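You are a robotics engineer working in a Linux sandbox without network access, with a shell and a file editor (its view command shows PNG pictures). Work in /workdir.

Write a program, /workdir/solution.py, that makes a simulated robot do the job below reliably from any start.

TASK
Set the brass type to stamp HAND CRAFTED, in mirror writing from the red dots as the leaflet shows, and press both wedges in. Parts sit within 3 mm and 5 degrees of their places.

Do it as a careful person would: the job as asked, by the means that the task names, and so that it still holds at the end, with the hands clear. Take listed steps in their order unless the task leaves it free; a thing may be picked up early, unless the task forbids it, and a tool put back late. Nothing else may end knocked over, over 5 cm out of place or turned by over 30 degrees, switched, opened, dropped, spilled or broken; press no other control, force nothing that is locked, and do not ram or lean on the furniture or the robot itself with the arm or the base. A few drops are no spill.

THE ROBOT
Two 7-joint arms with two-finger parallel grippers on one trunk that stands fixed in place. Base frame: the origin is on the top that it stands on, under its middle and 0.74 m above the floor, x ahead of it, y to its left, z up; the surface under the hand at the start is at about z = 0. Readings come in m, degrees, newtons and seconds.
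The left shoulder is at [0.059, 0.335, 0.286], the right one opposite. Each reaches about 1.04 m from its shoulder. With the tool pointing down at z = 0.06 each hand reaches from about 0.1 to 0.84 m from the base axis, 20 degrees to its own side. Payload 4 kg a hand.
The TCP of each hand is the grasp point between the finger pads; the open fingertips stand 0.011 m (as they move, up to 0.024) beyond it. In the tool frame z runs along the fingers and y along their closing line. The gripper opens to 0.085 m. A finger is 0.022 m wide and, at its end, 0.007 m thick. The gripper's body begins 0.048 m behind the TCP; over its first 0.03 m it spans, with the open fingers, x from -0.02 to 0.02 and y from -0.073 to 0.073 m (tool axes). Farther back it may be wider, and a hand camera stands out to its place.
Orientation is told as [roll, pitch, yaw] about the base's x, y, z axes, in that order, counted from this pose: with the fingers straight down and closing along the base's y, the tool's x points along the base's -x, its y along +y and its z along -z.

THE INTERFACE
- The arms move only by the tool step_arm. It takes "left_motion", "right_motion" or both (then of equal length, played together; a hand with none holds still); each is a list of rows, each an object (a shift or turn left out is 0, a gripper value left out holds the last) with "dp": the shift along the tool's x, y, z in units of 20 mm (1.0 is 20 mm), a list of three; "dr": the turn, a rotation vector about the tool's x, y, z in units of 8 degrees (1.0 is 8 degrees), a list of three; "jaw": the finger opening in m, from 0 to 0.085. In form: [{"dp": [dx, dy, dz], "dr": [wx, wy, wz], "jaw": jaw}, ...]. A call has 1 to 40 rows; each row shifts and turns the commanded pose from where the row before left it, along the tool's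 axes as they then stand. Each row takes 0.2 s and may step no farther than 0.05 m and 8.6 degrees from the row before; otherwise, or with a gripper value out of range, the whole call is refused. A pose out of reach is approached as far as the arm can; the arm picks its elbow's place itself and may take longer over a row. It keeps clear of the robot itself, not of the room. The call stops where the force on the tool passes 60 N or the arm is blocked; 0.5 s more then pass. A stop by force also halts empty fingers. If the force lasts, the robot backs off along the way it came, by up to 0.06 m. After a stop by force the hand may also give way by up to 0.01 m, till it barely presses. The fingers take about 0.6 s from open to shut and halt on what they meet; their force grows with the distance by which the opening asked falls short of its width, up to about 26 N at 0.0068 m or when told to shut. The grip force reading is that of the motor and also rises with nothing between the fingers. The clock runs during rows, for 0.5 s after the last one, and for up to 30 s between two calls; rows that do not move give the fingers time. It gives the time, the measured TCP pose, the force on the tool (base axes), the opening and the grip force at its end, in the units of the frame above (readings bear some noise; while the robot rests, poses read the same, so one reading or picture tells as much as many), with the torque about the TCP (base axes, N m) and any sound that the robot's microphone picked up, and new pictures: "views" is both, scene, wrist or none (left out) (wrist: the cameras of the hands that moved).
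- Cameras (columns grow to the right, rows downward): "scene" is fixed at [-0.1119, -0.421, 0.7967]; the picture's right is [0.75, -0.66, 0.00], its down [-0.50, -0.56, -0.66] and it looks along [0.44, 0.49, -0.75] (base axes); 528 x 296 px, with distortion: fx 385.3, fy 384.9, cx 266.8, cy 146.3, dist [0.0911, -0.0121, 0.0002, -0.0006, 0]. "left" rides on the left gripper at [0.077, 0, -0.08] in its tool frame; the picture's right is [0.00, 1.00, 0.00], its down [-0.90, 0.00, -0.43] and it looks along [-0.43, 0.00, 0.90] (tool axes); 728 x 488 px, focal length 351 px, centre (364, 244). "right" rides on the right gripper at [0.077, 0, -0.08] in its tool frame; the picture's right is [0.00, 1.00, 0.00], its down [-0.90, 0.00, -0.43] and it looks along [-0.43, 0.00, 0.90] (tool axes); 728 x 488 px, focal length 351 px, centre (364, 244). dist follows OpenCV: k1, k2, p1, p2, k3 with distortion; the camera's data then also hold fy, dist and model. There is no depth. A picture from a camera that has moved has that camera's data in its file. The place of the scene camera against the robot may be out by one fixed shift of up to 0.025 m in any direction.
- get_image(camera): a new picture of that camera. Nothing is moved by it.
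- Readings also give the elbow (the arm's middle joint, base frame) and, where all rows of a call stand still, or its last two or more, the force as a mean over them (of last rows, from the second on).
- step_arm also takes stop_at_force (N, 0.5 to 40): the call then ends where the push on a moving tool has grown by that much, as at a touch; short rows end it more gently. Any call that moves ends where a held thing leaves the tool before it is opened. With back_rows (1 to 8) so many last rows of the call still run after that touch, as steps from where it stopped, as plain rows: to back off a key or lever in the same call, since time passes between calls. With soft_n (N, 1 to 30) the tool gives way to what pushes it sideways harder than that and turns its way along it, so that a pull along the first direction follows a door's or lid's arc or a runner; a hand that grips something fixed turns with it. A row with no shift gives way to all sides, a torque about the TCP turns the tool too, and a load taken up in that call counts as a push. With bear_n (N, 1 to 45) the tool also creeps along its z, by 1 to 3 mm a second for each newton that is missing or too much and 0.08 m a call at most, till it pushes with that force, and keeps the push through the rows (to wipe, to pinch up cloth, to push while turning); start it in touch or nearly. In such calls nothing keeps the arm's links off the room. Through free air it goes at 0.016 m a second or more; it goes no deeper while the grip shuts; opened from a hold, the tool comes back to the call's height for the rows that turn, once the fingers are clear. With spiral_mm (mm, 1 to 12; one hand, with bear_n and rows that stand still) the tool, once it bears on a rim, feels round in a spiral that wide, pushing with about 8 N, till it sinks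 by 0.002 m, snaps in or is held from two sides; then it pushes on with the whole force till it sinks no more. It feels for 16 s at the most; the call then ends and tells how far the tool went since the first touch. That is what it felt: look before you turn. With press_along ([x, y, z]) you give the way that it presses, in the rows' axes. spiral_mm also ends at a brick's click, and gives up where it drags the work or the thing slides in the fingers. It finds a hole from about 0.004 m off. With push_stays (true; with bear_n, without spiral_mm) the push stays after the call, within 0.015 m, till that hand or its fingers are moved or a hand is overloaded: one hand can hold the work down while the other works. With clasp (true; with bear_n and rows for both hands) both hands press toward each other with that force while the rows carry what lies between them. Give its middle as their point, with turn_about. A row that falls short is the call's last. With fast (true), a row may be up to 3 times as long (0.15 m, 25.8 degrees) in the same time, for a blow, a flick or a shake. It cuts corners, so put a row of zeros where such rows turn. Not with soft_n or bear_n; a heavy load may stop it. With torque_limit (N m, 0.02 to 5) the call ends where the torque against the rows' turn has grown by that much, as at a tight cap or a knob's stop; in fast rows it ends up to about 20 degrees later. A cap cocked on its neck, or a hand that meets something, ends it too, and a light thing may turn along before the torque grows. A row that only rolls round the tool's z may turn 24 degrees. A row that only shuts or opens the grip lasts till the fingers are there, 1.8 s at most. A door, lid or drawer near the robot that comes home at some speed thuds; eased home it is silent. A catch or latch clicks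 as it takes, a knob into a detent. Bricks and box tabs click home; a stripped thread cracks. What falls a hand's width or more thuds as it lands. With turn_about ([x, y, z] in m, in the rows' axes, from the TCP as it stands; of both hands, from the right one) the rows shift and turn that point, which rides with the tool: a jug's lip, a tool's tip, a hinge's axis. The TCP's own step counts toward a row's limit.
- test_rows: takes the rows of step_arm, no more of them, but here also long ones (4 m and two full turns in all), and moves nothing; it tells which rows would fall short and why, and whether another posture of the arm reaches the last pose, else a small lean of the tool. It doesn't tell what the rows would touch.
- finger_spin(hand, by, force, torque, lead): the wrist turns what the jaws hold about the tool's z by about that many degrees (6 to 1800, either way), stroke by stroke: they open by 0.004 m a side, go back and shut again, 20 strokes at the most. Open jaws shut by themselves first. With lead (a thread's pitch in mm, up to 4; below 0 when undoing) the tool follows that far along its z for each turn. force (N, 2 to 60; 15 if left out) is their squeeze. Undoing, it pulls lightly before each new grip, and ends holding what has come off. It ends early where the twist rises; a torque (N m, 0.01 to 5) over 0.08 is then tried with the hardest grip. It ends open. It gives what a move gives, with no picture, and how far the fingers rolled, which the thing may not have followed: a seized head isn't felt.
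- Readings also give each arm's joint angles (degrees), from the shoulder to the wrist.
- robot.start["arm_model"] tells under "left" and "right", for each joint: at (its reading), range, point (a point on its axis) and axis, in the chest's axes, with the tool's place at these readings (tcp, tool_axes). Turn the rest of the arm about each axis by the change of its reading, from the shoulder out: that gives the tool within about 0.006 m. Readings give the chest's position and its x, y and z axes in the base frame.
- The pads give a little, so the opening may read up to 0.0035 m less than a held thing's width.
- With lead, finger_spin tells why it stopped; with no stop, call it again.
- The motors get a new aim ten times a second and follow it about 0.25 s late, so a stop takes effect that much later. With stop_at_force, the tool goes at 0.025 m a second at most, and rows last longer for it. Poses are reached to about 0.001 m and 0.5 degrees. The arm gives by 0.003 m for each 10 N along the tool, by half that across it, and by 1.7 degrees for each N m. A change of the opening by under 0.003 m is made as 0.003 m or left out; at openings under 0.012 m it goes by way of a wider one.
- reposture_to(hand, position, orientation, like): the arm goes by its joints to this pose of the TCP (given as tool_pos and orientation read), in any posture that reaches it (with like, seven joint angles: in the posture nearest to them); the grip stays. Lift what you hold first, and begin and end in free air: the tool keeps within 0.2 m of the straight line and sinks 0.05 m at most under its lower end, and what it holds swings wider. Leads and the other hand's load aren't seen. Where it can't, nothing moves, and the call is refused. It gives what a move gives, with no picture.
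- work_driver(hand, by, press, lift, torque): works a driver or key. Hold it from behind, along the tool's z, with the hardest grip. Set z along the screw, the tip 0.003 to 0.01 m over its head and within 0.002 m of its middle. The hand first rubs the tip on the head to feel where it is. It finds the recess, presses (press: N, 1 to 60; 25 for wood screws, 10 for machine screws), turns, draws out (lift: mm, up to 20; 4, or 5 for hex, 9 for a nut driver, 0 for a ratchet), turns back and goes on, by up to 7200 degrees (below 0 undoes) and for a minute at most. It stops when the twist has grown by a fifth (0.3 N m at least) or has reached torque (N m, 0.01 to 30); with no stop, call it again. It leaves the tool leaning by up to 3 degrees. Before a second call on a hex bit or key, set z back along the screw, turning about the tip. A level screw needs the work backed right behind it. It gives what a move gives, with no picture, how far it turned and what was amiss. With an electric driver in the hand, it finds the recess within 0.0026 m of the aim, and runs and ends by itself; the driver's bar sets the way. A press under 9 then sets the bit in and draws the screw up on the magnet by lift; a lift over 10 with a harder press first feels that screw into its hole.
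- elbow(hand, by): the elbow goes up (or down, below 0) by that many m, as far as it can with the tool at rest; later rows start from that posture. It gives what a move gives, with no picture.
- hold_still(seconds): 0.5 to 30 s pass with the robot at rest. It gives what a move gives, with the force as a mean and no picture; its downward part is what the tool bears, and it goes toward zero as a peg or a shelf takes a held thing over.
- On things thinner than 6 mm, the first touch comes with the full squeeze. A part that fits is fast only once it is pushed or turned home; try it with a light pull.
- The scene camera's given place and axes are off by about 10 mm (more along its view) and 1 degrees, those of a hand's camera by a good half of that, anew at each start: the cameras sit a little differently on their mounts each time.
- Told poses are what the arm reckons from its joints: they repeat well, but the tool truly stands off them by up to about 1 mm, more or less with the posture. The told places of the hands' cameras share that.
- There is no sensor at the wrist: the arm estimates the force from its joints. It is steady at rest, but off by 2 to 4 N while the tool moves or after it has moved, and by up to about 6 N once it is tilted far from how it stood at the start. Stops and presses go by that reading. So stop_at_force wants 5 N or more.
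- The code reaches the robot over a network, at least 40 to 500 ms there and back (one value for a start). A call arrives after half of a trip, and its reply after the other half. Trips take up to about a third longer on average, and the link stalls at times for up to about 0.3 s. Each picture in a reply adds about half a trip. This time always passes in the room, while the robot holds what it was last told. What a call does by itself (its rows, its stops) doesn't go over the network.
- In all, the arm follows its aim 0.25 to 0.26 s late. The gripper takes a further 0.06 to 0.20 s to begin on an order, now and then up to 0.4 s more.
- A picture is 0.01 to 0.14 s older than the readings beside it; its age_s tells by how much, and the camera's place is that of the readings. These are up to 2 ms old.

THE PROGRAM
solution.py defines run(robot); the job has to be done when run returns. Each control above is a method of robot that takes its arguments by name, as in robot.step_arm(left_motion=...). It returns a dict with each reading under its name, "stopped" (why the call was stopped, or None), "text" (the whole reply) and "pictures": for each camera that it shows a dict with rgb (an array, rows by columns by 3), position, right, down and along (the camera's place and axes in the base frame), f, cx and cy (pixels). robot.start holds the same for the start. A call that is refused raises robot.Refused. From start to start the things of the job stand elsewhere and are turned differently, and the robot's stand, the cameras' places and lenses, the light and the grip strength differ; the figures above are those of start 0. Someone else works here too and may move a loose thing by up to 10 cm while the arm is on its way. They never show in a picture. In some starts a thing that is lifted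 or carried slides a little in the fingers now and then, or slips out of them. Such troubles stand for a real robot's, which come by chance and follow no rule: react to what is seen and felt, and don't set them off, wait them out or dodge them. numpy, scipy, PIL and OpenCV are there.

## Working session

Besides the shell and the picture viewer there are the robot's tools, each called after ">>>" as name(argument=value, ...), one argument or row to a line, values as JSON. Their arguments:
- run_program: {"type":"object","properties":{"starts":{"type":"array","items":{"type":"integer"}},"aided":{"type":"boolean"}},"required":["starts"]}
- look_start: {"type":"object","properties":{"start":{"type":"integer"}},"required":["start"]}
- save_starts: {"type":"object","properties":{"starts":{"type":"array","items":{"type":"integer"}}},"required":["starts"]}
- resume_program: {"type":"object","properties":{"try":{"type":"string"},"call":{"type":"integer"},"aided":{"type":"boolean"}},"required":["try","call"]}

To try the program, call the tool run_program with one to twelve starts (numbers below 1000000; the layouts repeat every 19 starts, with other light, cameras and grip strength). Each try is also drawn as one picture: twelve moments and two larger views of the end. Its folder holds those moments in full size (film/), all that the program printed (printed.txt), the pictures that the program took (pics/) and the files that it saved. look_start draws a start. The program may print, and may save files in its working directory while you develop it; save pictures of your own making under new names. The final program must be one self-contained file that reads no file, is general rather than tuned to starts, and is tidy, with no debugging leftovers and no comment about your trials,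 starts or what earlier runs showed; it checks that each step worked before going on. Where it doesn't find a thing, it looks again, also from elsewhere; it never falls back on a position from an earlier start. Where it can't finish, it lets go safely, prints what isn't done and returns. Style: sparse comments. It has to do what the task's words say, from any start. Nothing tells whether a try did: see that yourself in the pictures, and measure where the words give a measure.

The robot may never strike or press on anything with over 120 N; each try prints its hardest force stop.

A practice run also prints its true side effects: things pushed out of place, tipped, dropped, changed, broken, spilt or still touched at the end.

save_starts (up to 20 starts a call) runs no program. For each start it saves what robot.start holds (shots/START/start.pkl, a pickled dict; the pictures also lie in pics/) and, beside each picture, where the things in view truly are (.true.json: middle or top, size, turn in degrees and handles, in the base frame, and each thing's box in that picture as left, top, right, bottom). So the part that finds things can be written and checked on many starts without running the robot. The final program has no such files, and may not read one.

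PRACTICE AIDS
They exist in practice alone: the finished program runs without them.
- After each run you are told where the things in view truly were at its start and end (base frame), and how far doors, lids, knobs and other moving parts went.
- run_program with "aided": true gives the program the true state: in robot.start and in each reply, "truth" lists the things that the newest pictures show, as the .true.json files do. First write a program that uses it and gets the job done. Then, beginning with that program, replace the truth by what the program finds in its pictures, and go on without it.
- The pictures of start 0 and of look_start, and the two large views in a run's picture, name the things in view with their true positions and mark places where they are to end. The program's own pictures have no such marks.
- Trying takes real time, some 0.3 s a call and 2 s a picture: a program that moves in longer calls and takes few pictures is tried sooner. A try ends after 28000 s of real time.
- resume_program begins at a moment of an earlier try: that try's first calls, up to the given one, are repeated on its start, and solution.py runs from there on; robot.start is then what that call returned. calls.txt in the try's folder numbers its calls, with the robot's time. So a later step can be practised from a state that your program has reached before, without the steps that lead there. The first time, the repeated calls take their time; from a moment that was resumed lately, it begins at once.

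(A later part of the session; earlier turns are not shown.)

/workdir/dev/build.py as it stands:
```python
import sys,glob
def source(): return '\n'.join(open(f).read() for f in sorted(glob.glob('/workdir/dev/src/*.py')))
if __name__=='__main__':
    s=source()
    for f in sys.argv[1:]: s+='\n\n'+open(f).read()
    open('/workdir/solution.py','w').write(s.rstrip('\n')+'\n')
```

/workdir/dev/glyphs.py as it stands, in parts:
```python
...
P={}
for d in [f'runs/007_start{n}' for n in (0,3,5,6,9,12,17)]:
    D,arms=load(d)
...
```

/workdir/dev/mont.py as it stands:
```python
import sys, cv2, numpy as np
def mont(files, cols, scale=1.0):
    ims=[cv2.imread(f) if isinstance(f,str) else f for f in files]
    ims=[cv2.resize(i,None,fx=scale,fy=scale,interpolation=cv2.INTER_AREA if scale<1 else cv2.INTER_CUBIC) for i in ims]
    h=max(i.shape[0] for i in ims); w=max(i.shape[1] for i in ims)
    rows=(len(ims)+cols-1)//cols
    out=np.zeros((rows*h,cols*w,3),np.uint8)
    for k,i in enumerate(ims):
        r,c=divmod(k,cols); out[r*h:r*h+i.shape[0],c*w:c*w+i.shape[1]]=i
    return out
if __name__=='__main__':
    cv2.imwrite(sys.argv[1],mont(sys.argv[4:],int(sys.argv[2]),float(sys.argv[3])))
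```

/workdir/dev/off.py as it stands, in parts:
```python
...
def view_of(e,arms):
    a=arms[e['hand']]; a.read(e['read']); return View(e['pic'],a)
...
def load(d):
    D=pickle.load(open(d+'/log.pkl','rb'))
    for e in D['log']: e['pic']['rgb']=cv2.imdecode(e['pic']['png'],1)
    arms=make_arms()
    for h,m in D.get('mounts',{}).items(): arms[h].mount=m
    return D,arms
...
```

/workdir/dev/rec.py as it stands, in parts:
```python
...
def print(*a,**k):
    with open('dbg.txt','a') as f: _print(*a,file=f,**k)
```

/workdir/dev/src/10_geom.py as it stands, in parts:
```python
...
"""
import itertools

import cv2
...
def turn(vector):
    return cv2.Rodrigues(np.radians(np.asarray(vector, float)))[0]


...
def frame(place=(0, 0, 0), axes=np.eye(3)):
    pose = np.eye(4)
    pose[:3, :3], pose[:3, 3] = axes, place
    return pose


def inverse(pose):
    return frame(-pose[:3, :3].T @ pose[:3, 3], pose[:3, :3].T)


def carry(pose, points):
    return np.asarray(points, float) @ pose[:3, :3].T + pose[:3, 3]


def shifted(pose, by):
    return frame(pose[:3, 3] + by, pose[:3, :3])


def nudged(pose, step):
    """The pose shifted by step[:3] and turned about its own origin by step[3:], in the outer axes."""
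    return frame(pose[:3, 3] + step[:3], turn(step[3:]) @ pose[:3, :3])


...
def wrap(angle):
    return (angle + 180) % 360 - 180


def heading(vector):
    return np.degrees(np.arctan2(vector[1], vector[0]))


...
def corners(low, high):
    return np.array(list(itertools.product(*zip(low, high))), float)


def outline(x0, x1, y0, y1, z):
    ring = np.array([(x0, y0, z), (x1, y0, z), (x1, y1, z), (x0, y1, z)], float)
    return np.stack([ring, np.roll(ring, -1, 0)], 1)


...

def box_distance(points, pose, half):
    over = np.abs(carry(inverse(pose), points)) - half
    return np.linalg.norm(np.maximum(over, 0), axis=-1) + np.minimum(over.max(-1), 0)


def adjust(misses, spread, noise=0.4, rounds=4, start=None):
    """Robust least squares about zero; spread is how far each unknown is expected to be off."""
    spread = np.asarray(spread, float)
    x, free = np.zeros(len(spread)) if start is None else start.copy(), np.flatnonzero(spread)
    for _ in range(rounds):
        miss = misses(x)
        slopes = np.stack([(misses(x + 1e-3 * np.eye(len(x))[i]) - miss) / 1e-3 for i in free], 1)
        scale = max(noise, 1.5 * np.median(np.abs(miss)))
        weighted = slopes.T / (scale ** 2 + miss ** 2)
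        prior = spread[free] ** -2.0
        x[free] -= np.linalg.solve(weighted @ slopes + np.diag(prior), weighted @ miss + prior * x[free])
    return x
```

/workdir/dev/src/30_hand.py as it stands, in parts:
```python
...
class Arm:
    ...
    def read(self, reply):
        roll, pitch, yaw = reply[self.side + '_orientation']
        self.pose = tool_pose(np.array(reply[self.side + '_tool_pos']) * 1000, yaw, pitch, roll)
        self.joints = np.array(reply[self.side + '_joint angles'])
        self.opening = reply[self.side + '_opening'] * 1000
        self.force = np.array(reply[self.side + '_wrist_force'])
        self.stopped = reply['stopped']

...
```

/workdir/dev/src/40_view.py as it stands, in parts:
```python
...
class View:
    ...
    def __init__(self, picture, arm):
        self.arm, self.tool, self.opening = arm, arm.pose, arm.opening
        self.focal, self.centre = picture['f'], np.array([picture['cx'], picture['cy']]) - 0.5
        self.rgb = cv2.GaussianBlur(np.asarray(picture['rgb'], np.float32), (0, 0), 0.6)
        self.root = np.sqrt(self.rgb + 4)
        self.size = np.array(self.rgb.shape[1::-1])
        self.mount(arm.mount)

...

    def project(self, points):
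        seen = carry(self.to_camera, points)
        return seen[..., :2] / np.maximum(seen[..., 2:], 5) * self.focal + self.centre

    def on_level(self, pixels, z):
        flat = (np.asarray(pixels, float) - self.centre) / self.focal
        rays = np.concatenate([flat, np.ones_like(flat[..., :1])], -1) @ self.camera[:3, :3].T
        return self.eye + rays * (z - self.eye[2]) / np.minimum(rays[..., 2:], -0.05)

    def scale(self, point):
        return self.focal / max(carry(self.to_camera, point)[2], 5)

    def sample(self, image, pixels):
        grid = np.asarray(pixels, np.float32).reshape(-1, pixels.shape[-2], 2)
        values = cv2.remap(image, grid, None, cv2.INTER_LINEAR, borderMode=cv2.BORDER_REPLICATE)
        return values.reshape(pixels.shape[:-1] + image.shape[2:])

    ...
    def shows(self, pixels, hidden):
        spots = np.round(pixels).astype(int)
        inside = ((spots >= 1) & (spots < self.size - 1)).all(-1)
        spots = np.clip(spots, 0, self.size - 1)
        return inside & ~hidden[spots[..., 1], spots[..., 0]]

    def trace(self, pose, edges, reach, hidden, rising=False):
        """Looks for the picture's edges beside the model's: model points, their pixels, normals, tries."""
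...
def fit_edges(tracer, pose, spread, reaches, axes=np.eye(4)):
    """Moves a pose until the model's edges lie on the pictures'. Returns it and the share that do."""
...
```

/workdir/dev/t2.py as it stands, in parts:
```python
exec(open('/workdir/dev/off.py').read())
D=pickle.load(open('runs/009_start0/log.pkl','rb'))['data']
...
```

View /workdir/dev/m.png

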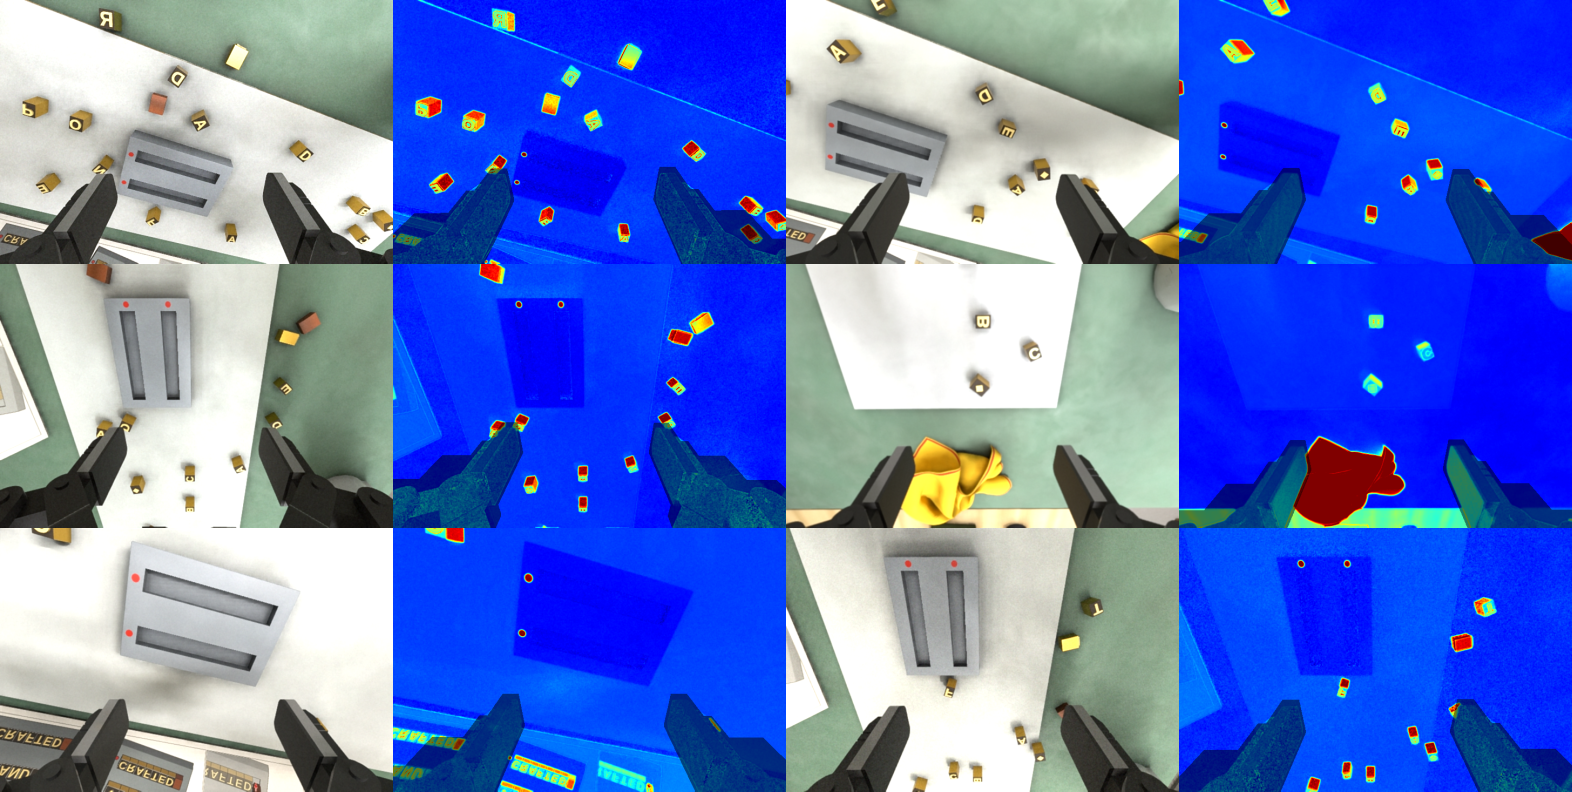

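```bash
cd /workdir; cat > dev/src/20_parts.py <<'E'
# ---------------------------------------------------------------- the parts

class Prism:
    """A convex profile in the x-z plane, drawn out along y."""

    def __init__(self, profile, depth):
        ring, n = np.array(profile, float), len(profile)
        self.points = np.array([(x, y, z) for y in (-depth / 2, depth / 2) for x, z in ring])
        run = np.roll(ring, -1, 0) - ring
        self.normals = np.array([(dz, 0, -dx) / np.hypot(dx, dz) for dx, dz in run] + [-Y, Y])
        self.anchors = self.points[list(range(n)) + [0, n]]
        links = [(i, n + i, (i - 1) % n, i) for i in range(n)]
        links += [(k * n + i, k * n + (i + 1) % n, i, n + k) for k in (0, 1) for i in range(n)]
        self.edges, self.sides = self.points[np.array(links)[:, :2]], np.array(links)[:, 2:]
        self.half = np.abs(self.points).max(0)

    def facing(self, eye):
        return ((eye - self.anchors) * self.normals).sum(1) > 0

    def seen_edges(self, eye):
        return self.edges[self.facing(eye)[self.sides].any(1)]


def slab(width, depth, bottom, top):
    return Prism([(-width / 2, bottom), (width / 2, bottom), (width / 2, top), (-width / 2, top)], depth)


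# The frames of board and holder lie in their tops, with x toward the red dots.
BOARD_TOP = 12.0
BOARD = slab(760.0, 280.0, -BOARD_TOP, 0)
HOLDER_TOP = BOARD_TOP + 20.0
HOLDER = slab(129.0, 89.8, BOARD_TOP - HOLDER_TOP, 0)
SLOT_LENGTH, SLOT_WIDTH, SLOT_DEPTH = 105.5, 16.7, 9.0
ROW_Y = (22.15, -22.15)
DOTS = np.array([(59.0, y, 0) for y in ROW_Y])
RIMS = np.concatenate([outline(-SLOT_LENGTH / 2, SLOT_LENGTH / 2, y - SLOT_WIDTH / 2, y + SLOT_WIDTH / 2, 0)
                       for y in ROW_Y])

# The type faces as seen from above, in tenths of a mm; * is the diamond.
ROWS = ('*HAND*', 'CRAFTED')
GLYPHS = {
    '*': ['0 51 -51 0 0 -51 51 0'],
    'A': ['-15 60 -58 -60 -32 -60 -22 -30 22 -30 32 -60 58 -60 15 60', '0 36 16 -9 -16 -9'],
    'B': ['53 60 -13 60 -39 50 -47 28 -33 4 -53 -18 -48 -45 -19 -60 53 -60',
          '27 -9 27 -39 -17 -39 -27 -24 -12 -9', '27 39 27 12 -10 12 -21 25 -10 39'],
    'C': ['-24 57 -46 42 -54 26 -31 19 -15 38 13 37 28 17 28 -17 14 -38 -17 -37 -33 -17 -55 -27 -32 -54 0 -60 '
          '40 -45 55 -4 51 28 40 45 20 58'],
    'D': ['53 60 0 60 -35 48 -53 10 -44 -37 -11 -60 53 -60', '27 39 27 -39 -6 -38 -25 -19 -27 14 -10 37'],
    'E': ['49 60 -45 60 -45 39 22 39 22 11 -40 11 -40 -9 22 -9 22 -39 -49 -39 -49 -60 49 -60'],
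    'F': ['44 60 -44 60 -44 39 17 39 17 5 -42 5 -42 -16 17 -16 17 -60 44 -60'],
    'H': ['52 60 25 60 25 12 -25 12 -25 60 -52 60 -52 -60 -25 -60 -25 -10 25 -10 25 -60 52 -60'],
    'N': ['-51 60 -51 -60 -20 -60 27 22 27 -60 51 -60 51 60 20 60 -27 -22 -27 60'],
    'O': ['0 60 -42 45 -59 0 -42 -45 0 -60 42 -45 59 0 42 45', '0 39 24 28 32 0 24 -28 0 -39 -24 -28 -32 0 -24 28'],
    'P': ['50 60 -16 60 -38 51 -50 24 -42 -3 -18 -18 23 -18 23 -60 50 -60', '23 39 23 4 -13 4 -23 22 -11 39'],
    'R': ['55 60 -14 60 -41 49 -50 22 -42 0 -25 -12 -56 -60 -27 -60 0 -15 28 -15 28 -60 55 -60',
          '28 39 28 7 -15 7 -24 23 -12 39'],
    'T': ['-52 60 -52 39 -13 39 -13 -60 13 -60 13 39 52 39 52 60'],
}
WIDTHS = {'*': 19.3, 'A': 14.3, 'B': 13.2, 'C': 13.7, 'D': 13.3, 'E': 12.4, 'F': 11.8, 'H': 12.9, 'N': 12.9,
          'O': 14.4, 'P': 12.5, 'R': 13.7, 'T': 12.9}
DEPTH, HEIGHT, RELIEF = 16.0, 22.0, 2.0
WEDGE, BRASS = 'wedge', 'brass'
SYMMETRIC = ('*', 'H', 'N', 'O', WEDGE)
BODIES = {letter: slab(width, DEPTH, -HEIGHT / 2, HEIGHT / 2 - RELIEF) for letter, width in WIDTHS.items()}
BODIES[WEDGE] = Prism([(-3.5, -10.5), (3.5, -10.5), (6, -3.5), (6, 10.5), (-6, 10.5), (-6, -3.5)], DEPTH)
UPRIGHT, ON_SIDE, ON_FRONT, INVERTED = np.eye(3), turn(Y * 90), turn(X * 90), turn(X * 180)


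class Part:
    """A type block or a wedge. Its x runs along the row and its z toward its top."""

    def __init__(self, kind, body, pose, fit, detail):
        self.kind, self.body, self.pose = kind, body, pose
        self.fit, self.detail = fit, detail
        self.half = body.half

    @property
    def place(self):
        return self.pose[:3, 3]

    @property
    def upright(self):
        return self.pose[2, 2] > 0.9

    def hull(self):
        return carry(self.pose, corners(-self.half, self.half))


@functools.lru_cache(None)
def glyph_image(letter):
    image = np.zeros((201, 201), np.uint8)
    cv2.fillPoly(image, [np.array(ring.split(), np.int32).reshape(-1, 2) + 100 for ring in GLYPHS[letter]], 1)
    return cv2.GaussianBlur(image.astype(np.float32), (0, 0), 6)


def glyph_at(letter, points):
    spots = np.round(points[..., :2] * 10).astype(int) + 100
    return standard(glyph_image(letter)[spots[..., 1], spots[..., 0]])


DISC = lattice(7, 7, 1).reshape(-1, 3)
DISC = DISC[np.linalg.norm(DISC, axis=1) < 7.5]
POSED = [(letter, yaw) for letter in GLYPHS for yaw in range(0, 360, 10)]
BANK = np.array([glyph_at(letter, DISC @ turn(Z * yaw)) for letter, yaw in POSED])
E
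python3 - <<'E'
s=open('/workdir/dev/src/10_geom.py').read()
s=s.replace("import itertools\n","import functools\nimport itertools\n")
s=s.replace('''def box_distance(''','''def lattice(half_x, half_y, spacing):
    x, y = (np.arange(-int(half / spacing), int(half / spacing) + 1) * spacing for half in (half_x, half_y))
    return np.stack([*np.meshgrid(x, y), np.zeros((len(y), len(x)))], -1)


def standard(values):
    values = values - values.mean(-1, keepdims=True)
    return values / (np.linalg.norm(values, axis=-1, keepdims=True) + 1e-6)


def box_distance(''')
open('/workdir/dev/src/10_geom.py','w').write(s)
s=open('/workdir/dev/src/40_view.py').read()
s=s.replace('''    def project(self, points):''','''    def balance(self, white):
        red, green, blue = (self.rgb * white.mean() / white).transpose(2, 0, 1)
        self.yellow = red - blue
        self.warmth = self.yellow / (red + blue + 10)
        self.redness = (red - green) / (red + green + 10)

    def project(self, points):''')
open('/workdir/dev/src/40_view.py','w').write(s)
E
cat > dev/src/45_finder.py <<'E'
# ---------------------------------------------------------------- finding parts

def match_glyph(view, letter, pose, hidden, spread=(2, 2, 0, 0, 0, 8), axes=np.eye(4)):
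    """Moves a block until its glyph lies on the picture's. Returns the pose and how alike they are."""
    face = lattice(WIDTHS[letter] / 2 - 0.3, DEPTH / 2 - 0.3, 0.5).reshape(-1, 3) + Z * (HEIGHT / 2 - 0.3)
    shown = view.shows(view.project(carry(pose, face)), hidden)
    if shown.mean() < 0.85:
        return pose, 0.0
    face, start = face[shown], inverse(axes) @ pose
    wanted = glyph_at(letter, face)

    def misses(x):
        seen = view.sample(view.yellow, view.project(carry(axes @ nudged(start, x), face)))
        return 10 * (standard(seen) - wanted)

    step = adjust(misses, spread, noise=1.0, rounds=5, probe=0.3)
    return axes @ nudged(start, step), 1 - np.sum(misses(step) ** 2) / 200


def read_glyphs(view, pixels, level, hidden):
    """The upright blocks whose faces lie among these pixels."""
    spots = view.on_level(pixels, level + HEIGHT)
    low, high = spots.min(0), spots.max(0)
    grid = lattice(*((high - low)[:2] / 2 + 8), 1) + (low + high) / 2
    patch = view.sample(view.yellow, view.project(grid))
    cells = np.unique(np.round(spots - grid[0, 0])[:, :2].astype(int), axis=0)
    cells = cells[((cells >= 7) & (cells < np.array(patch.shape[::-1]) - 7)).all(1)]
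    around = cells[:, None] + DISC[:, :2].astype(int)
    alike = standard(patch[around[..., 1], around[..., 0]]) @ BANK.T
    found = []
    while len(cells) and alike.max() > 0.6:
        near = np.linalg.norm(cells - cells[alike.max(1).argmax()], axis=1)
        local = np.where(near[:, None] < 3.5, alike, 0)
        best, trials = local.max(0), {}
        for k in np.argsort(-best)[:40]:
            (letter, yaw), cell = POSED[k], cells[local[:, k].argmax()]
            if letter not in trials and len(trials) < 3 and best[k] > best.max() - 0.15:
                pose = frame(grid[cell[1], cell[0]] - Z * HEIGHT / 2, turn(Z * yaw))
                trials[letter] = match_glyph(view, letter, pose, hidden)
        letter = max(trials, key=lambda name: trials[name][1])
        pose, fit = trials[letter]
        if fit > 0.85:
            found.append(Part(letter, BODIES[letter], pose, fit, view.scale(pose[:3, 3])))
        keep = near > (10 if fit > 0.85 else 4)
        cells, alike = cells[keep], alike[keep]
    return found
E
sed -i 's/def adjust(misses, spread, noise=0.4, rounds=4, start=None):/def adjust(misses, spread, noise=0.4, rounds=4, start=None, probe=1e-3):/; s/misses(x + 1e-3 \* np.eye(len(x))\[i\]) - miss) \/ 1e-3/misses(x + probe * np.eye(len(x))[i]) - miss) \/ probe/' dev/src/10_geom.py
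cat > dev/t3.py <<'E'
exec(open('/workdir/dev/off.py').read())
import collections
R=[]; miss=[]; false=[]; T=0; N=0
for d in [f'runs/007_start{n}' for n in (0,3,5,6,9,12,17)]:
    D,arms=load(d); H=D['holder']; board=shifted(H,-Z*20); white={}
    for e in D['log']:
        v=view_of(e,arms); t0=time.time()
        if e['hand'] not in white:
            px=v.project(carry(board,lattice(300,120,10).reshape(-1,3))); white[e['hand']]=np.median(v.sample(v.rgb,px[v.shows(px,v.fingers)]),0)
        v.balance(white[e['hand']])
        m=cv2.morphologyEx(((v.warmth>0.13)&~v.fingers).astype(np.uint8),cv2.MORPH_OPEN,np.ones((3,3),np.uint8))
        n,lab,st,mid=cv2.connectedComponentsWithStats(m); found=[]
        for i in range(1,n):
            p=v.on_level(mid[i],23); q=carry(inverse(board),p); area=st[i,4]/v.scale(p)**2
            if not 50<area<2500 or q[1]>140 or abs(q[0])>390: continue
            lv=12 if abs(q[1])<140 else 0
            found+=read_glyphs(v,np.argwhere(lab==i)[:,::-1],lv,v.fingers)
        T+=time.time()-t0; N+=1
        tr=[(t['name'].split()[-3].upper().replace('DIAMOND','*'),np.array(t['centre'])*1000,t['yaw'],t.get('tilt',0)) for t in e['truth'] if 'block' in t['name']]
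        for f in found:
            t=min(tr,key=lambda t:np.linalg.norm(t[1]-f.place)) if tr else None
            if t is None or np.linalg.norm(t[1]-f.place)>10:
                if len(e['truth'])<16: false.append((d[-2:],e['tag'],f.kind,f.fit,f.place))
                continue
            dy=wrap(heading(f.pose[:,0])-t[2]); dy=wrap(dy*2)/2 if f.kind in SYMMETRIC else dy
            ray=(v.eye-t[1]-Z*11); ray=ray[:2]/ray[2]
            if t[0]!=f.kind or abs(dy)>15 or t[3]: print('WRONG',d,e['tag'],t,f.kind,f.fit,dy,ray,f.detail)
            else: R.append((*(f.place-t[1])[:2],dy,f.fit,f.detail,*ray,list(GLYPHS).index(f.kind),*(f.pose[:3,:3].T@(f.place-t[1]))[:2]))
        for t in tr:
            if t[3]==0 and v.shows(v.project(t[1]+corners((-10,-10,-11),(10,10,11))),v.fingers).all() and not any(np.linalg.norm(t[1]-f.place)<10 for f in found):
                ray=(v.eye-t[1]-Z*11); miss.append((np.linalg.norm(ray[:2])/ray[2],v.scale(t[1]),t[0],d[-2:]))
R=np.array(R); print(len(R),'t',T/N); ob=np.hypot(R[:,5],R[:,6])
for lo,hi in((0,.4),(.4,.7),(.7,1),(1,1.4),(1.4,9)):
    s=(ob>=lo)&(ob<hi); print(lo,hi,s.sum(),'std',R[s,:3].std(0),'fit',np.percentile(R[s,3],[0,5,50]),'radial',((R[s,:2]*R[s,5:7]).sum(1)/ob[s]**2).mean(),'missed',sum(lo<=m[0]<hi for m in miss))
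for i,k in enumerate(GLYPHS): s=(R[:,7]==i)&(ob<0.8); print(k,s.sum(),R[s,8:].mean(0),R[s,2].mean().round(1),np.percentile(R[s,3],[5,50]),end=' | ')
print([m for m in miss if m[0]<1]); print(false)
E
python3 dev/t3.py
```

```text
WRONG runs/007_start0 find ('*', array([368., 219.,  23.]), 14.0, 0) * 0.8687428 21.64631366088767 [-0.16 -1.37] 0.972462856303644
WRONG runs/007_start0 calib ('D', array([249.,  50.,  23.]), -86.0, 0) O 0.8627048 0.9253960946068389 [ 0.18 -0.68] 1.6484092543840194
WRONG runs/007_start0 survey ('*', array([368., 219.,  23.]), 14.0, 0) * 0.9371953 -85.41535181130291 [-0.37 -0.46] 1.4506450852579176
WRONG runs/007_start0 close ('*', array([368., 219.,  23.]), 14.0, 0) * 0.98039544 88.11613217865445 [0.29 0.13] 2.607756623977046
WRONG runs/007_start0 close ('*', array([368., 219.,  23.]), 14.0, 0) * 0.94414437 87.55294042202763 [-0.95 -0.53] 2.0079024801303547
WRONG runs/007_start0 calib ('D', array([331., 107.,  23.]), -108.0, 0) O 0.88360566 -0.7219525202926889 [ 0.2  -0.85] 2.068749596486138
WRONG runs/007_start3 survey ('*', array([342., 360.,  23.]), -56.0, 0) * 0.9035356 88.7769154456991 [-0.26 -1.18] 1.1742613855990889
WRONG runs/007_start3 survey ('*', array([342., 360.,  23.]), -56.0, 0) * 0.9454749 -86.46548173212057 [-0.27 -0.16] 1.6730552282541995
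WRONG runs/007_start3 close ('D', array([155.,  31.,  23.]), 73.0, 0) O 0.9073509 -0.04412100839414279 [ 0.57 -0.08] 2.2232816707289302
WRONG runs/007_start3 close ('*', array([342., 360.,  23.]), -56.0, 0) * 0.9434459 88.32891945976303 [-0.67 -1.38] 1.6588165225895517
WRONG runs/007_start3 survey ('D', array([155.,  31.,  23.]), 73.0, 0) O 0.8939831 -0.1135367412771302 [ 0.61 -0.07] 1.8041272345295247
WRONG runs/007_start3 close ('D', array([155.,  31.,  23.]), 73.0, 0) O 0.8992924 3.1317761508663295 [0.07 0.37] 2.341865666658506
WRONG runs/007_start5 find ('*', array([445., 315.,  23.]), -29.0, 0) * 0.8743189 80.49103459312545 [-0.5 -1.4] 0.9987937171778245
WRONG runs/007_start5 survey ('*', array([445., 315.,  23.]), -29.0, 0) * 0.9203652 89.68799012126334 [-0.56 -0.71] 1.3832551816108638
WRONG runs/007_start5 survey ('*', array([445., 315.,  23.]), -29.0, 0) * 0.94458055 89.5533409036658 [-0.56 -0.19] 1.6813307518795098
WRONG runs/007_start5 close ('*', array([241., 228.,  23.]), 102.0, 0) * 0.97824925 89.48791338031657 [-0.15 -0.47] 2.2613593723880485
WRONG runs/007_start5 close ('*', array([241., 228.,  23.]), 102.0, 0) * 0.97945946 89.59793521381988 [ 0.03 -0.72] 2.1536156441744003
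WRONG runs/007_start5 close ('*', array([241., 228.,  23.]), 102.0, 0) * 0.96117604 89.78169008686638 [-0.5  -1.16] 2.0108123633405683
WRONG runs/007_start5 close ('*', array([445., 315.,  23.]), -29.0, 0) * 0.96226156 -89.79078782816373 [-0.63 -0.71] 2.2970848238863937
WRONG runs/007_start6 find ('*', array([428., 283.,  23.]), -80.0, 0) * 0.85861754 -79.53199262596155 [-0.41 -1.19] 0.9945866038028176
WRONG runs/007_start6 calib ('*', array([428., 283.,  23.]), -80.0, 0) * 0.9186084 -89.47744293120775 [-0.52 -1.36] 1.6161700304063895
WRONG runs/007_start6 survey ('*', array([428., 283.,  23.]), -80.0, 0) * 0.8705132 -81.96553976424588 [-0.46 -1.24] 1.0823489052316237
WRONG runs/007_start6 survey ('*', array([421., 422.,  23.]), 54.0, 0) * 0.85742146 85.38231737414779 [-0.42 -1.4 ] 1.0386674899527748
WRONG runs/007_start6 survey ('*', array([428., 283.,  23.]), -80.0, 0) * 0.9255956 89.83951522463605 [-0.46 -0.29] 1.4901167669947173
WRONG runs/007_start6 close ('D', array([426., 159.,  23.]), 62.0, 0) O 0.90751004 -0.21458151925907032 [ 0.02 -0.31] 2.193488886430016
WRONG runs/007_start6 close ('*', array([428., 283.,  23.]), -80.0, 0) * 0.9519844 -89.79166552576555 [-0.38 -0.56] 2.165764400922525
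WRONG runs/007_start6 close ('*', array([428., 283.,  23.]), -80.0, 0) * 0.96267474 89.75045108577416 [-0.64 -0.11] 2.289101943519788
WRONG runs/007_start6 close ('D', array([213., 163.,  11.]), 125.0, 0) O 0.89676416 4.163154487328029 [ 0.43 -0.66] 2.4561997075408644
WRONG runs/007_start9 find ('D', array([340., 108.,  23.]), 5.0, 0) O 0.88292503 3.363135394235968 [-0.04 -0.49] 1.319625096374792
WRONG runs/007_start9 find ('*', array([289., 272.,  23.]), -17.0, 0) * 0.8877747 88.38461255749667 [ 0.18 -1.2 ] 1.0418042275151975
WRONG runs/007_start9 find ('*', array([289., 272.,  23.]), -17.0, 0) * 0.85614896 89.20634683011838 [ 0.18 -1.64] 0.9236602556602164
WRONG runs/007_start9 calib ('*', array([235., 158.,  23.]), 30.0, 0) * 0.91956675 -89.30968067035764 [-0.03 -1.35] 1.3629514617116996
WRONG runs/007_start9 survey ('*', array([289., 272.,  23.]), -17.0, 0) * 0.8981066 88.06819381569949 [ 0.01 -1.24] 1.1474953466113182
WRONG runs/007_start9 survey ('*', array([289., 272.,  23.]), -17.0, 0) * 0.9177115 88.0800760945263 [ 0.01 -0.74] 1.3464499428547279
WRONG runs/007_start9 survey ('*', array([289., 272.,  23.]), -17.0, 0) * 0.96280515 87.50380971641727 [ 0.01 -0.23] 1.6236605270583733
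WRONG runs/007_start12 find ('*', array([242., 218.,  23.]), 120.0, 0) * 0.9165285 89.29070365275561 [ 0.39 -0.95] 1.1167082585766026
WRONG runs/007_start12 find ('*', array([337., 279.,  23.]), 170.0, 0) * 0.8874767 -89.71351962593974 [-0.02 -1.22] 1.0290673689700929
WRONG runs/007_start12 find ('*', array([242., 218.,  23.]), 120.0, 0) * 0.8825353 -88.3038537663321 [ 0.39 -1.38] 0.9850624767907489
WRONG runs/007_start12 find ('*', array([337., 279.,  23.]), 170.0, 0) * 0.8615889 81.97871717146174 [-0.02 -1.65] 0.9167367128746615
WRONG runs/007_start12 survey ('*', array([242., 218.,  23.]), 120.0, 0) * 0.88293123 -86.38769355185332 [ 0.19 -1.48] 1.0711501804630292
WRONG runs/007_start12 survey ('*', array([242., 218.,  23.]), 120.0, 0) * 0.91685355 -87.6254090576546 [ 0.24 -0.98] 1.2428147886616814
WRONG runs/007_start12 survey ('*', array([337., 279.,  23.]), 170.0, 0) * 0.9100784 -89.72462083514263 [-0.22 -1.27] 1.134521660576705
WRONG runs/007_start12 survey ('*', array([242., 218.,  23.]), 120.0, 0) * 0.94761276 -89.88158464139894 [0.24 0.04] 1.825308977634009
WRONG runs/007_start12 survey ('*', array([337., 279.,  23.]), 170.0, 0) * 0.96214855 -89.94727900717226 [-0.22 -0.25] 1.6010091821164691
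WRONG runs/007_start12 close ('*', array([242., 218.,  23.]), 120.0, 0) * 0.9238736 89.74891389902405 [-0.16 -0.44] 2.205656445812594
WRONG runs/007_start12 close ('*', array([242., 218.,  23.]), 120.0, 0) * 0.97408813 89.68470647058464 [ 0.23 -0.35] 2.3939307851750105
WRONG runs/007_start12 close ('D', array([166., -99.,  11.]), -46.0, 0) O 0.9000779 4.904440218569448 [0.53 0.05] 2.2556031908999628
WRONG runs/007_start17 survey ('*', array([302., 316.,  23.]), -170.0, 0) * 0.888973 -89.44321401250369 [-0.06 -0.75] 1.316793893790831
WRONG runs/007_start17 survey ('*', array([295., 456.,  23.]), -40.0, 0) * 0.8844097 -89.67280794813422 [-0.02 -0.42] 1.4834021728840054
631 t 0.206584492150475
0 0.4 92 std [0.51 0.41 1.77] fit [0.91 0.94 0.98] radial -0.8804655061075415 missed 6
0.4 0.7 206 std [0.56 0.59 0.92] fit [0.85 0.89 0.97] radial -0.9310948961773886 missed 11
0.7 1 155 std [0.63 0.73 1.9 ] fit [0.86 0.88 0.94] radial -0.8802885411657703 missed 15
1 1.4 145 std [0.84 1.02 2.77] fit [0.85 0.86 0.92] radial -0.9510316925977976 missed 34
1.4 9 33 std [1.09 1.6  2.45] fit [0.85 0.86 0.9 ] radial -1.0408677105772506 missed 28
* 11 [0.13 0.31] -0.1 [0.95 0.96] | A 70 [-0.31  0.05] 0.1 [0.9  0.97] | B 16 [-0.31 -0.26] -0.0 [0.89 0.97] | C 12 [0.02 0.14] -2.3 [0.9  0.95] | D 47 [-0.1   0.11] -0.0 [0.89 0.97] | E 38 [-0.07 -0.32] 0.4 [0.88 0.97] | F 34 [-0.23 -0.01] -0.1 [0.92 0.97] | H 22 [-0.25  0.17] 0.3 [0.88 0.96] | N 34 [-0.02 -0.06] -0.7 [0.91 0.98] | O 11 [0.03 0.08] 2.0 [0.89 0.94] | P 16 [ 0.17 -0.39] 0.2 [0.93 0.98] | R 26 [ 0.05 -0.18] 0.1 [0.93 0.97] | T 20 [-0.35  0.08] 0.1 [0.93 0.98] | [(np.float64(0.9697971430323318), np.float64(1.1270245196577635), 'C', 't0'), (np.float64(0.8918771730660136), np.float64(1.1258870835270607), 'D', 't0'), (np.float64(0.7351224884945531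), np.float64(1.2235195383633914), 'D', 't0'), (np.float64(0.9542930411402498), np.float64(1.2388124719029503), 'D', 't0'), (np.float64(0.9324862016977837), np.float64(1.2523276918109532), 'C', 't0'), (np.float64(0.23636988100411194), np.float64(1.8388694599074535), 'C', 't0'), (np.float64(0.7507896034219846), np.float64(1.483084061895883), 'D', 't3'), (np.float64(0.42262185558910037), np.float64(1.577458998417467), 'A', 't3'), (np.float64(0.8401372556775933), np.float64(1.303323502602802), '*', 't3'), (np.float64(0.48406120928239366), np.float64(1.8423604583473785), 'D', 't3'), (np.float64(0.5839721800384544), np.float64(1.434875664901679), 'B', 't3'), (np.float64(0.3538737534695359), np.float64(1.566549460824676), '*', 't3'), (np.float64(0.5328220073379073), np.float64(2.7480962781223512), 'D', 't3'), (np.float64(0.9342565861735891), np.float64(1.157249966733947), 'F', 't5'), (np.float64(0.9140664687154713), np.float64(1.340051935707353), '*', 't5'), (np.float64(0.5265870680996895), np.float64(1.6203976403318339), '*', 't5'), (np.float64(0.9386821331125959), np.float64(2.378000941388608), '*', 't5'), (np.float64(0.2541552094225946), np.float64(1.8374372272000625), 'D', 't5'), (np.float64(0.6359905250181908), np.float64(1.2159452449901944), 'E', 't6'), (np.float64(0.6344975021824079), np.float64(1.3526579662337739), 'A', 't6'), (np.float64(0.07843795456488485), np.float64(2.516821091489993), 'C', 't6'), (np.float64(0.9321686716706475), np.float64(1.2807693677350882), 'E', 't9'), (np.float64(0.5492931598207496), np.float64(1.619314293994136), 'D', '12'), (np.float64(0.5745021951820966), np.float64(2.4122675210913544), 'D', '12'), (np.float64(0.9301620627668252), np.float64(1.1617545578024384), 'F', '17'), (np.float64(0.9554739485157875), np.float64(1.5609928184643935), 'H',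 '17'), (np.float64(0.9197866195798503), np.float64(1.2508214718906303), '*', '17'), (np.float64(0.7718133174610843), np.float64(1.3336190377483825), 'C', '17'), (np.float64(0.5664315355061096), np.float64(1.4055294125648754), 'B', '17'), (np.float64(0.34578187965230006), np.float64(1.6012975473535636), 'C', '17'), (np.float64(0.5203814531285728), np.float64(2.138039955097057), '*', '17'), (np.float64(0.063905237866312), np.float64(2.550584672142534), 'D', '17')]
[]
```

```bash
cd /workdir; python3 - <<'E'
s=open('dev/src/20_parts.py').read()
s=s[:s.index('DISC = lattice')]+'''DISC = lattice(8, 8, 1).reshape(-1, 3)
DISC = DISC[np.linalg.norm(DISC, axis=1) < 8.3]
POSED = [(letter, yaw) for letter in GLYPHS for yaw in range(0, {'*': 90, 'O': 10}.get(letter, 360), 10)
         if yaw < 180 or letter not in SYMMETRIC]
BANK = np.array([glyph_at(letter, DISC @ turn(Z * yaw)) for letter, yaw in POSED])
'''
open('dev/src/20_parts.py','w').write(s)
E
cat > dev/src/45_finder.py <<'E'
# ---------------------------------------------------------------- finding parts

def match_glyph(view, letter, pose, hidden, spread=(2, 2, 0, 0, 0, 8), axes=np.eye(4)):
    """Moves a block until its glyph lies on the picture's. Returns the pose and how alike they are."""
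    face = lattice(WIDTHS[letter] / 2 - 0.3, DEPTH / 2 - 0.3, 0.5).reshape(-1, 3) + Z * GLYPH_Z
    shown = view.shows(view.project(carry(pose, face)), hidden)
    if shown.mean() < 0.85:
        return pose, 0.0
    face, start = face[shown], inverse(axes) @ pose
    wanted = glyph_at(letter, face)

    def misses(x):
        seen = view.sample(view.yellow, view.project(carry(axes @ nudged(start, x), face)))
        return 10 * (standard(seen) - wanted)

    step = adjust(misses, spread, noise=1.0, rounds=5, probe=0.1)
    return axes @ nudged(start, step), 1 - np.sum(misses(step) ** 2) / 200


def body_tracer(views, body):
    def tracer(pose, reach):
        return [(view, *view.trace(pose, body.seen_edges(carry(inverse(pose), view.eye)), reach, view.hidden))
                for view in views]
    return tracer


def square_up(view, part):
    """Diamond and O look alike from several sides, so their blocks' outlines have to tell."""
    turns = (0, 90) if part.kind == '*' else range(0, 180, 20)
    fits = [fit_edges(body_tracer([view], part.body), part.pose @ frame(axes=turn(Z * angle)),
                      (0.4, 0.4, 0, 0, 0, 6), (3, 2)) for angle in turns]
    part.pose = max(fits, key=lambda fit: fit[1])[0]


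def read_glyphs(view, pixels, level):
    """The upright blocks whose faces lie among these pixels."""
    spots = view.on_level(pixels, level + HEIGHT / 2 + GLYPH_Z)
    low, high = spots.min(0), spots.max(0)
    grid = lattice(*((high - low)[:2] / 2 + 10), 1) + (low + high) / 2
    patch = view.sample(view.yellow, view.project(grid))
    cells = np.unique(np.round(spots - grid[0, 0])[:, :2].astype(int), axis=0)
    around = cells[:, None] + DISC[:, :2].astype(int)
    alike = standard(patch[around[..., 1], around[..., 0]]) @ BANK.T
    found = []
    while len(cells) and alike.max() > 0.6:
        near = np.linalg.norm(cells - cells[alike.max(1).argmax()], axis=1)
        local = np.where(near[:, None] < 3.5, alike, 0)
        best, tried, fits = local.max(0), [], []
        for k in np.argsort(-best):
            if len(tried) == 5 or best[k] < best.max() - 0.15:
                break
            (letter, yaw), cell = POSED[k], cells[local[:, k].argmax()]
            if not any(letter == other and abs(wrap(yaw - angle)) < 35 for other, angle in tried):
                tried.append(POSED[k])
                pose = frame(grid[cell[1], cell[0]] - Z * GLYPH_Z, turn(Z * yaw))
                fits.append((letter, *match_glyph(view, letter, pose, view.hidden)))
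        letter, pose, fit = max(fits, key=lambda trial: trial[2])
        if fit > 0.85:
            found.append(Part(letter, BODIES[letter], pose, fit, view.scale(pose[:3, 3])))
            if letter in '*O':
                square_up(view, found[-1])
        keep = near > (10 if fit > 0.85 else 4)
        cells, alike = cells[keep], alike[keep]
    return found
E
sed -i 's/^WEDGE, BRASS = .*/GLYPH_Z = 11.5\n&/' dev/src/20_parts.py
sed -i 's/^        self.fingers = self.cover(\(.*\)$/        self.fingers = self.hidden = self.cover(\1/' dev/src/40_view.py
sed -i 's/,lv,v.fingers)/,lv)/; s/^print(\[m for m in miss if m\[0\]<1\]).*/print([(round(float(m[0]),1),round(float(m[1]),1))+m[2:] for m in miss if m[0]<0.7]); print(false)/; s/print(.WRONG.,d,e\[.tag.\],t,f.kind,f.fit,dy,ray,f.detail)/print("WRONG",d[-2:],t[0],f.kind,np.array([f.fit,dy,np.hypot(*ray),f.detail]))/' dev/t3.py; python3 dev/t3.py
```

```text
WRONG t0 O D [ 0.87 -7.    0.37  1.53]
WRONG t3 D D [ 0.9  15.15  1.12  1.61]
WRONG t3 C C [  0.91 -17.59   0.23   1.62]
WRONG t3 O D [0.89 0.39 0.41 1.5 ]
WRONG t3 O O [  0.89 -88.46   1.18   1.76]
WRONG t5 * * [ 0.88 15.96  1.49  1.  ]
WRONG t5 O D [0.9  0.12 0.37 1.5 ]
WRONG t5 O D [   0.9  -179.14    0.71    2.19]
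WRONG t6 C C [  0.92 -15.49   0.17   1.56]
WRONG t6 O D [  0.87 179.99   1.08   2.36]
WRONG t9 O D [0.89 6.45 0.89 2.19]
WRONG t9 O D [   0.88 -179.56    0.89    1.42]
WRONG 12 D O [ 0.85 85.11  0.55  1.62]
WRONG 12 O D [  0.9  179.77   0.37   1.52]
WRONG 12 O D [   0.88 -168.6     1.39    2.01]
WRONG 12 D O [ 0.86 69.25  0.53  2.26]
WRONG 17 * * [  0.86 -85.67   1.41   0.98]
WRONG 17 D D [   0.85 -179.68    1.24    1.74]
656 t 0.17364509666667266
0 0.4 93 std [0.51 0.41 2.  ] fit [0.87 0.94 0.98] radial -0.08837306277714027 missed 6
0.4 0.7 217 std [0.49 0.47 1.67] fit [0.85 0.89 0.97] radial -0.17833779210638828 missed 10
0.7 1 156 std [0.47 0.57 1.66] fit [0.85 0.88 0.94] radial -0.19233131424315184 missed 19
1 1.4 152 std [0.56 0.69 2.76] fit [0.85 0.86 0.92] radial -0.28261875743142156 missed 36
1.4 9 38 std [0.64 0.84 2.92] fit [0.85 0.86 0.89] radial -0.3979873435066313 missed 29
* 28 [0.3  0.07] -0.0 [0.92 0.96] | A 70 [-0.19  0.05] 0.2 [0.9  0.97] | B 16 [-0.11 -0.21] -0.0 [0.89 0.97] | C 11 [-0.09  0.  ] -2.1 [0.89 0.94] | D 51 [-0.2   0.18] -0.6 [0.89 0.96] | E 38 [-0.22 -0.19] 0.6 [0.88 0.96] | F 34 [-0.07 -0.19] -0.3 [0.92 0.97] | H 22 [-0.14  0.07] 0.3 [0.87 0.96] | N 34 [-0.07  0.11] -0.8 [0.91 0.98] | O 5 [-0.53 -0.06] -0.7 [0.87 0.9 ] | P 16 [-0.06 -0.33] 0.1 [0.93 0.98] | R 26 [ 0.15 -0.26] 0.1 [0.93 0.97] | T 20 [-0.23 -0.16] 0.3 [0.93 0.98] | [(0.4, 1.6, 'A', 't3'), (0.5, 1.8, 'D', 't3'), (0.6, 1.4, 'B', 't3'), (0.4, 1.6, '*', 't3'), (0.6, 2.2, 'D', 't3'), (0.5, 2.7, 'D', 't3'), (0.5, 1.6, '*', 't5'), (0.3, 1.8, 'D', 't5'), (0.6, 1.2, 'E', 't6'), (0.6, 1.4, 'A', 't6'), (0.3, 2.2, 'D', 't6'), (0.1, 2.5, 'C', 't6'), (0.6, 1.4, 'B', '17'), (0.3, 1.6, 'C', '17'), (0.5, 2.1, '*', '17'), (0.1, 2.6, 'D', '17')]
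[]
```

```bash
cd /workdir; cat > dev/t4.py <<'E'
exec(open('/workdir/dev/off.py').read())
out=[]
for d in [f'runs/007_start{n}' for n in (0,3,5,6,9,12,17)]:
    D,arms=load(d); H=D['holder']; board=shifted(H,-Z*20); white={}
    for e in D['log']:
        v=view_of(e,arms)
        if e['hand'] not in white:
            px=v.project(carry(board,lattice(300,120,10).reshape(-1,3))); white[e['hand']]=np.median(v.sample(v.rgb,px[v.shows(px,v.fingers)]),0)
        v.balance(white[e['hand']])
        for t in e['truth']:
            if 'block' not in t['name'] or t['tilt']: continue
            k=t['name'].split()[-3].upper().replace('DIAMOND','*'); T=frame(np.array(t['centre'])*1000,turn(Z*t['yaw']))
            ray=v.eye-T[:3,3]-Z*11; ob=np.hypot(*ray[:2])/ray[2]
            if ob>0.7 or not v.shows(v.project(T[:3,3]+corners((-10,-10,-11),(10,10,11))),v.fingers).all(): continue
            p,f=match_glyph(v,k,T,v.hidden)
            if f<0.9:
                px=v.project(carry(T,lattice(12,12,0.25)[::-1]+Z*11.5)); a=v.sample(v.rgb,px)[...,::-1]; b=np.dstack([v.sample(v.yellow,px)*2]*3)
                im=np.clip(np.hstack([a,b]),0,255).astype(np.uint8); cv2.putText(im,'%s %s %.2f'%(d[-2:],k,f),(2,10),0,0.4,(255,255,255)); out.append(im)
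print(len(out)); cv2.imwrite('dev/m.png',mont(out[:42],7))
E
python3 dev/t4.py
```

```text
20
```

View /workdir/dev/m.png

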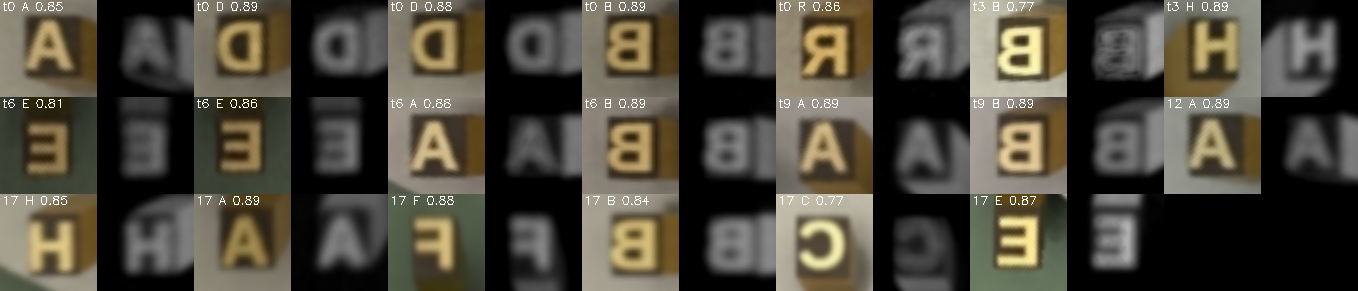

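```bash
cd /workdir; python3 - <<'E'
s=open('dev/src/20_parts.py').read()
s=s[:s.index('def glyph_at')]+'''def glyph_at(letter, points):
    spots = np.round(points[..., :2] * 10).astype(int) + 100
    return glyph_image(letter)[spots[..., 1], spots[..., 0]]


def stencil(letter, yaw):
    points = DISC @ turn(Z * yaw)
    on_face = (np.abs(points[:, :2]) < (WIDTHS[letter] / 2 - 0.7, DEPTH / 2 - 1)).all(1)
    values = np.zeros(len(DISC))
    values[on_face] = standard(glyph_at(letter, points[on_face]))
    return values, on_face


DISC = lattice(9, 9, 1).reshape(-1, 3)
DISC = DISC[np.linalg.norm(DISC, axis=1) < 9.5]
POSED = [(letter, yaw) for letter in GLYPHS for yaw in range(0, 180 if letter in SYMMETRIC else 360, 10)]
STENCILS, FACES = np.array([stencil(*posed) for posed in POSED], np.float32).transpose(1, 2, 0)
'''
open('dev/src/20_parts.py','w').write(s)
s=open('dev/src/45_finder.py').read()
a=s.index('    face = lattice'); b=s.index('    step = adjust')
s=s[:a]+'''    face = lattice(WIDTHS[letter] / 2, DEPTH / 2, 0.5).reshape(-1, 3) + Z * GLYPH_Z
    rays = face - carry(inverse(pose), view.eye)
    behind = face - rays * RELIEF / np.minimum(rays[:, 2:], -1)
    face = face[(np.abs(behind[:, :2]) < BODIES[letter].half[:2] - 0.7).all(1) | (glyph_at(letter, face) > 0.7)]
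    shown = view.shows(view.project(carry(pose, face)), hidden)
    if shown.mean() < 0.85:
        return pose, 0.0
    face, start = face[shown], inverse(axes) @ pose
    wanted = standard(glyph_at(letter, face))

    def misses(x):
        seen = view.sample(view.grey, view.project(carry(axes @ nudged(start, x), face)))
        return 10 * (standard(seen) - wanted)

'''+s[b:]
s=s.replace("view.sample(view.yellow, view.project(grid))","view.sample(view.grey, view.project(grid))").replace("/ 2 + 10), 1)","/ 2 + 11), 1)")
s=s.replace('''    alike = standard(patch[around[..., 1], around[..., 0]]) @ BANK.T
''','''    seen = patch[around[..., 1], around[..., 0]]
    alike = seen @ STENCILS / np.sqrt(np.maximum(seen ** 2 @ FACES - (seen @ FACES) ** 2 / FACES.sum(0), 1e4))
''')
open('dev/src/45_finder.py','w').write(s)
s=open('dev/src/40_view.py').read()
s=s.replace('''        self.yellow = red - blue
        self.warmth = self.yellow / (red + blue + 10)''','''        self.warmth = (red - blue) / (red + blue + 10)''').replace("        self.root = np.sqrt(self.rgb + 4)\n","        self.grey, self.root = cv2.cvtColor(self.rgb, cv2.COLOR_RGB2GRAY), np.sqrt(self.rgb + 4)\n")
open('dev/src/40_view.py','w').write(s)
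E
python3 dev/t3.py
```

```text
WRONG t0 D O [0.88 1.22 0.87 2.07]
WRONG t3 D O [ 0.85 -0.12  0.48  1.85]
WRONG t3 D O [0.88 1.12 0.38 2.34]
WRONG t3 O O [  0.95 -88.78   1.18   1.76]
WRONG t5 D O [  0.89 -48.09   0.22   1.67]
WRONG t5 O D [0.91 0.63 0.71 2.2 ]
WRONG t6 D O [ 0.89 -0.54  0.31  2.19]
WRONG t6 D O [0.91 0.09 0.79 2.46]
WRONG 12 * * [ 0.88 62.27  1.72  1.25]
WRONG 12 B B [   0.93 -179.44    1.7     1.52]
WRONG 12 N A [  0.85 -19.02   1.62   1.07]
WRONG 12 O D [0.91 0.42 0.37 1.52]
WRONG 12 D O [  0.86 -84.09   0.53   2.26]
WRONG 17 D D [ 0.93 17.76  0.34  1.88]
WRONG 17 C T [  0.86 -79.45   2.13   1.49]
740 t 0.11302586396535237
0 0.4 93 std [0.5  0.4  1.96] fit [0.94 0.95 0.98] radial -0.36112428248983225 missed 9
0.4 0.7 217 std [0.48 0.5  2.12] fit [0.95 0.96 0.98] radial -0.397883401259273 missed 12
0.7 1 173 std [0.51 0.63 2.14] fit [0.92 0.95 0.98] radial -0.43120297627995424 missed 6
1 1.4 187 std [0.6  0.77 3.02] fit [0.89 0.94 0.98] radial -0.5000288092424922 missed 5
1.4 9 70 std [0.69 1.09 3.01] fit [0.9  0.91 0.97] radial -0.5295645380203945 missed 6
* 29 [0.32 0.02] -0.2 [0.97 0.99] | A 71 [-0.21  0.06] 0.1 [0.96 0.99] | B 17 [-0.15 -0.24] -0.1 [0.97 0.98] | C 10 [0.02 0.13] -3.0 [0.97 0.98] | D 45 [-0.22  0.17] -1.0 [0.96 0.98] | E 40 [-0.1  -0.24] 0.5 [0.96 0.98] | F 35 [-0.1  -0.14] -0.2 [0.97 0.99] | H 22 [-0.2   0.06] 0.7 [0.96 0.98] | N 34 [-0.13  0.05] -0.5 [0.95 0.98] | O 9 [-0.61  0.07] 0.2 [0.96 0.96] | P 16 [-0.01 -0.35] 0.2 [0.97 0.98] | R 26 [ 0.15 -0.24] 0.1 [0.96 0.98] | T 20 [-0.27 -0.1 ] 0.4 [0.97 0.99] | [(0.2, 1.7, 'D', 't0'), (0.2, 1.8, 'C', 't0'), (0.5, 2.2, 'C', 't0'), (0.5, 2.2, 'D', 't3'), (0.4, 1.6, 'A', 't3'), (0.5, 1.7, 'D', 't3'), (0.6, 1.4, 'B', 't3'), (0.4, 1.6, '*', 't3'), (0.2, 1.6, 'C', 't3'), (0.2, 1.8, 'D', 't3'),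 (0.6, 2.2, 'D', 't3'), (0.5, 2.7, 'D', 't3'), (0.5, 1.6, '*', 't5'), (0.3, 1.8, 'D', 't5'), (0.6, 1.4, 'A', 't6'), (0.1, 2.5, 'C', 't6'), (0.5, 2.2, 'D', 't9'), (0.5, 1.6, 'D', '12'), (0.3, 1.6, 'C', '17'), (0.5, 2.1, '*', '17'), (0.1, 2.6, 'D', '17')]
[]
```

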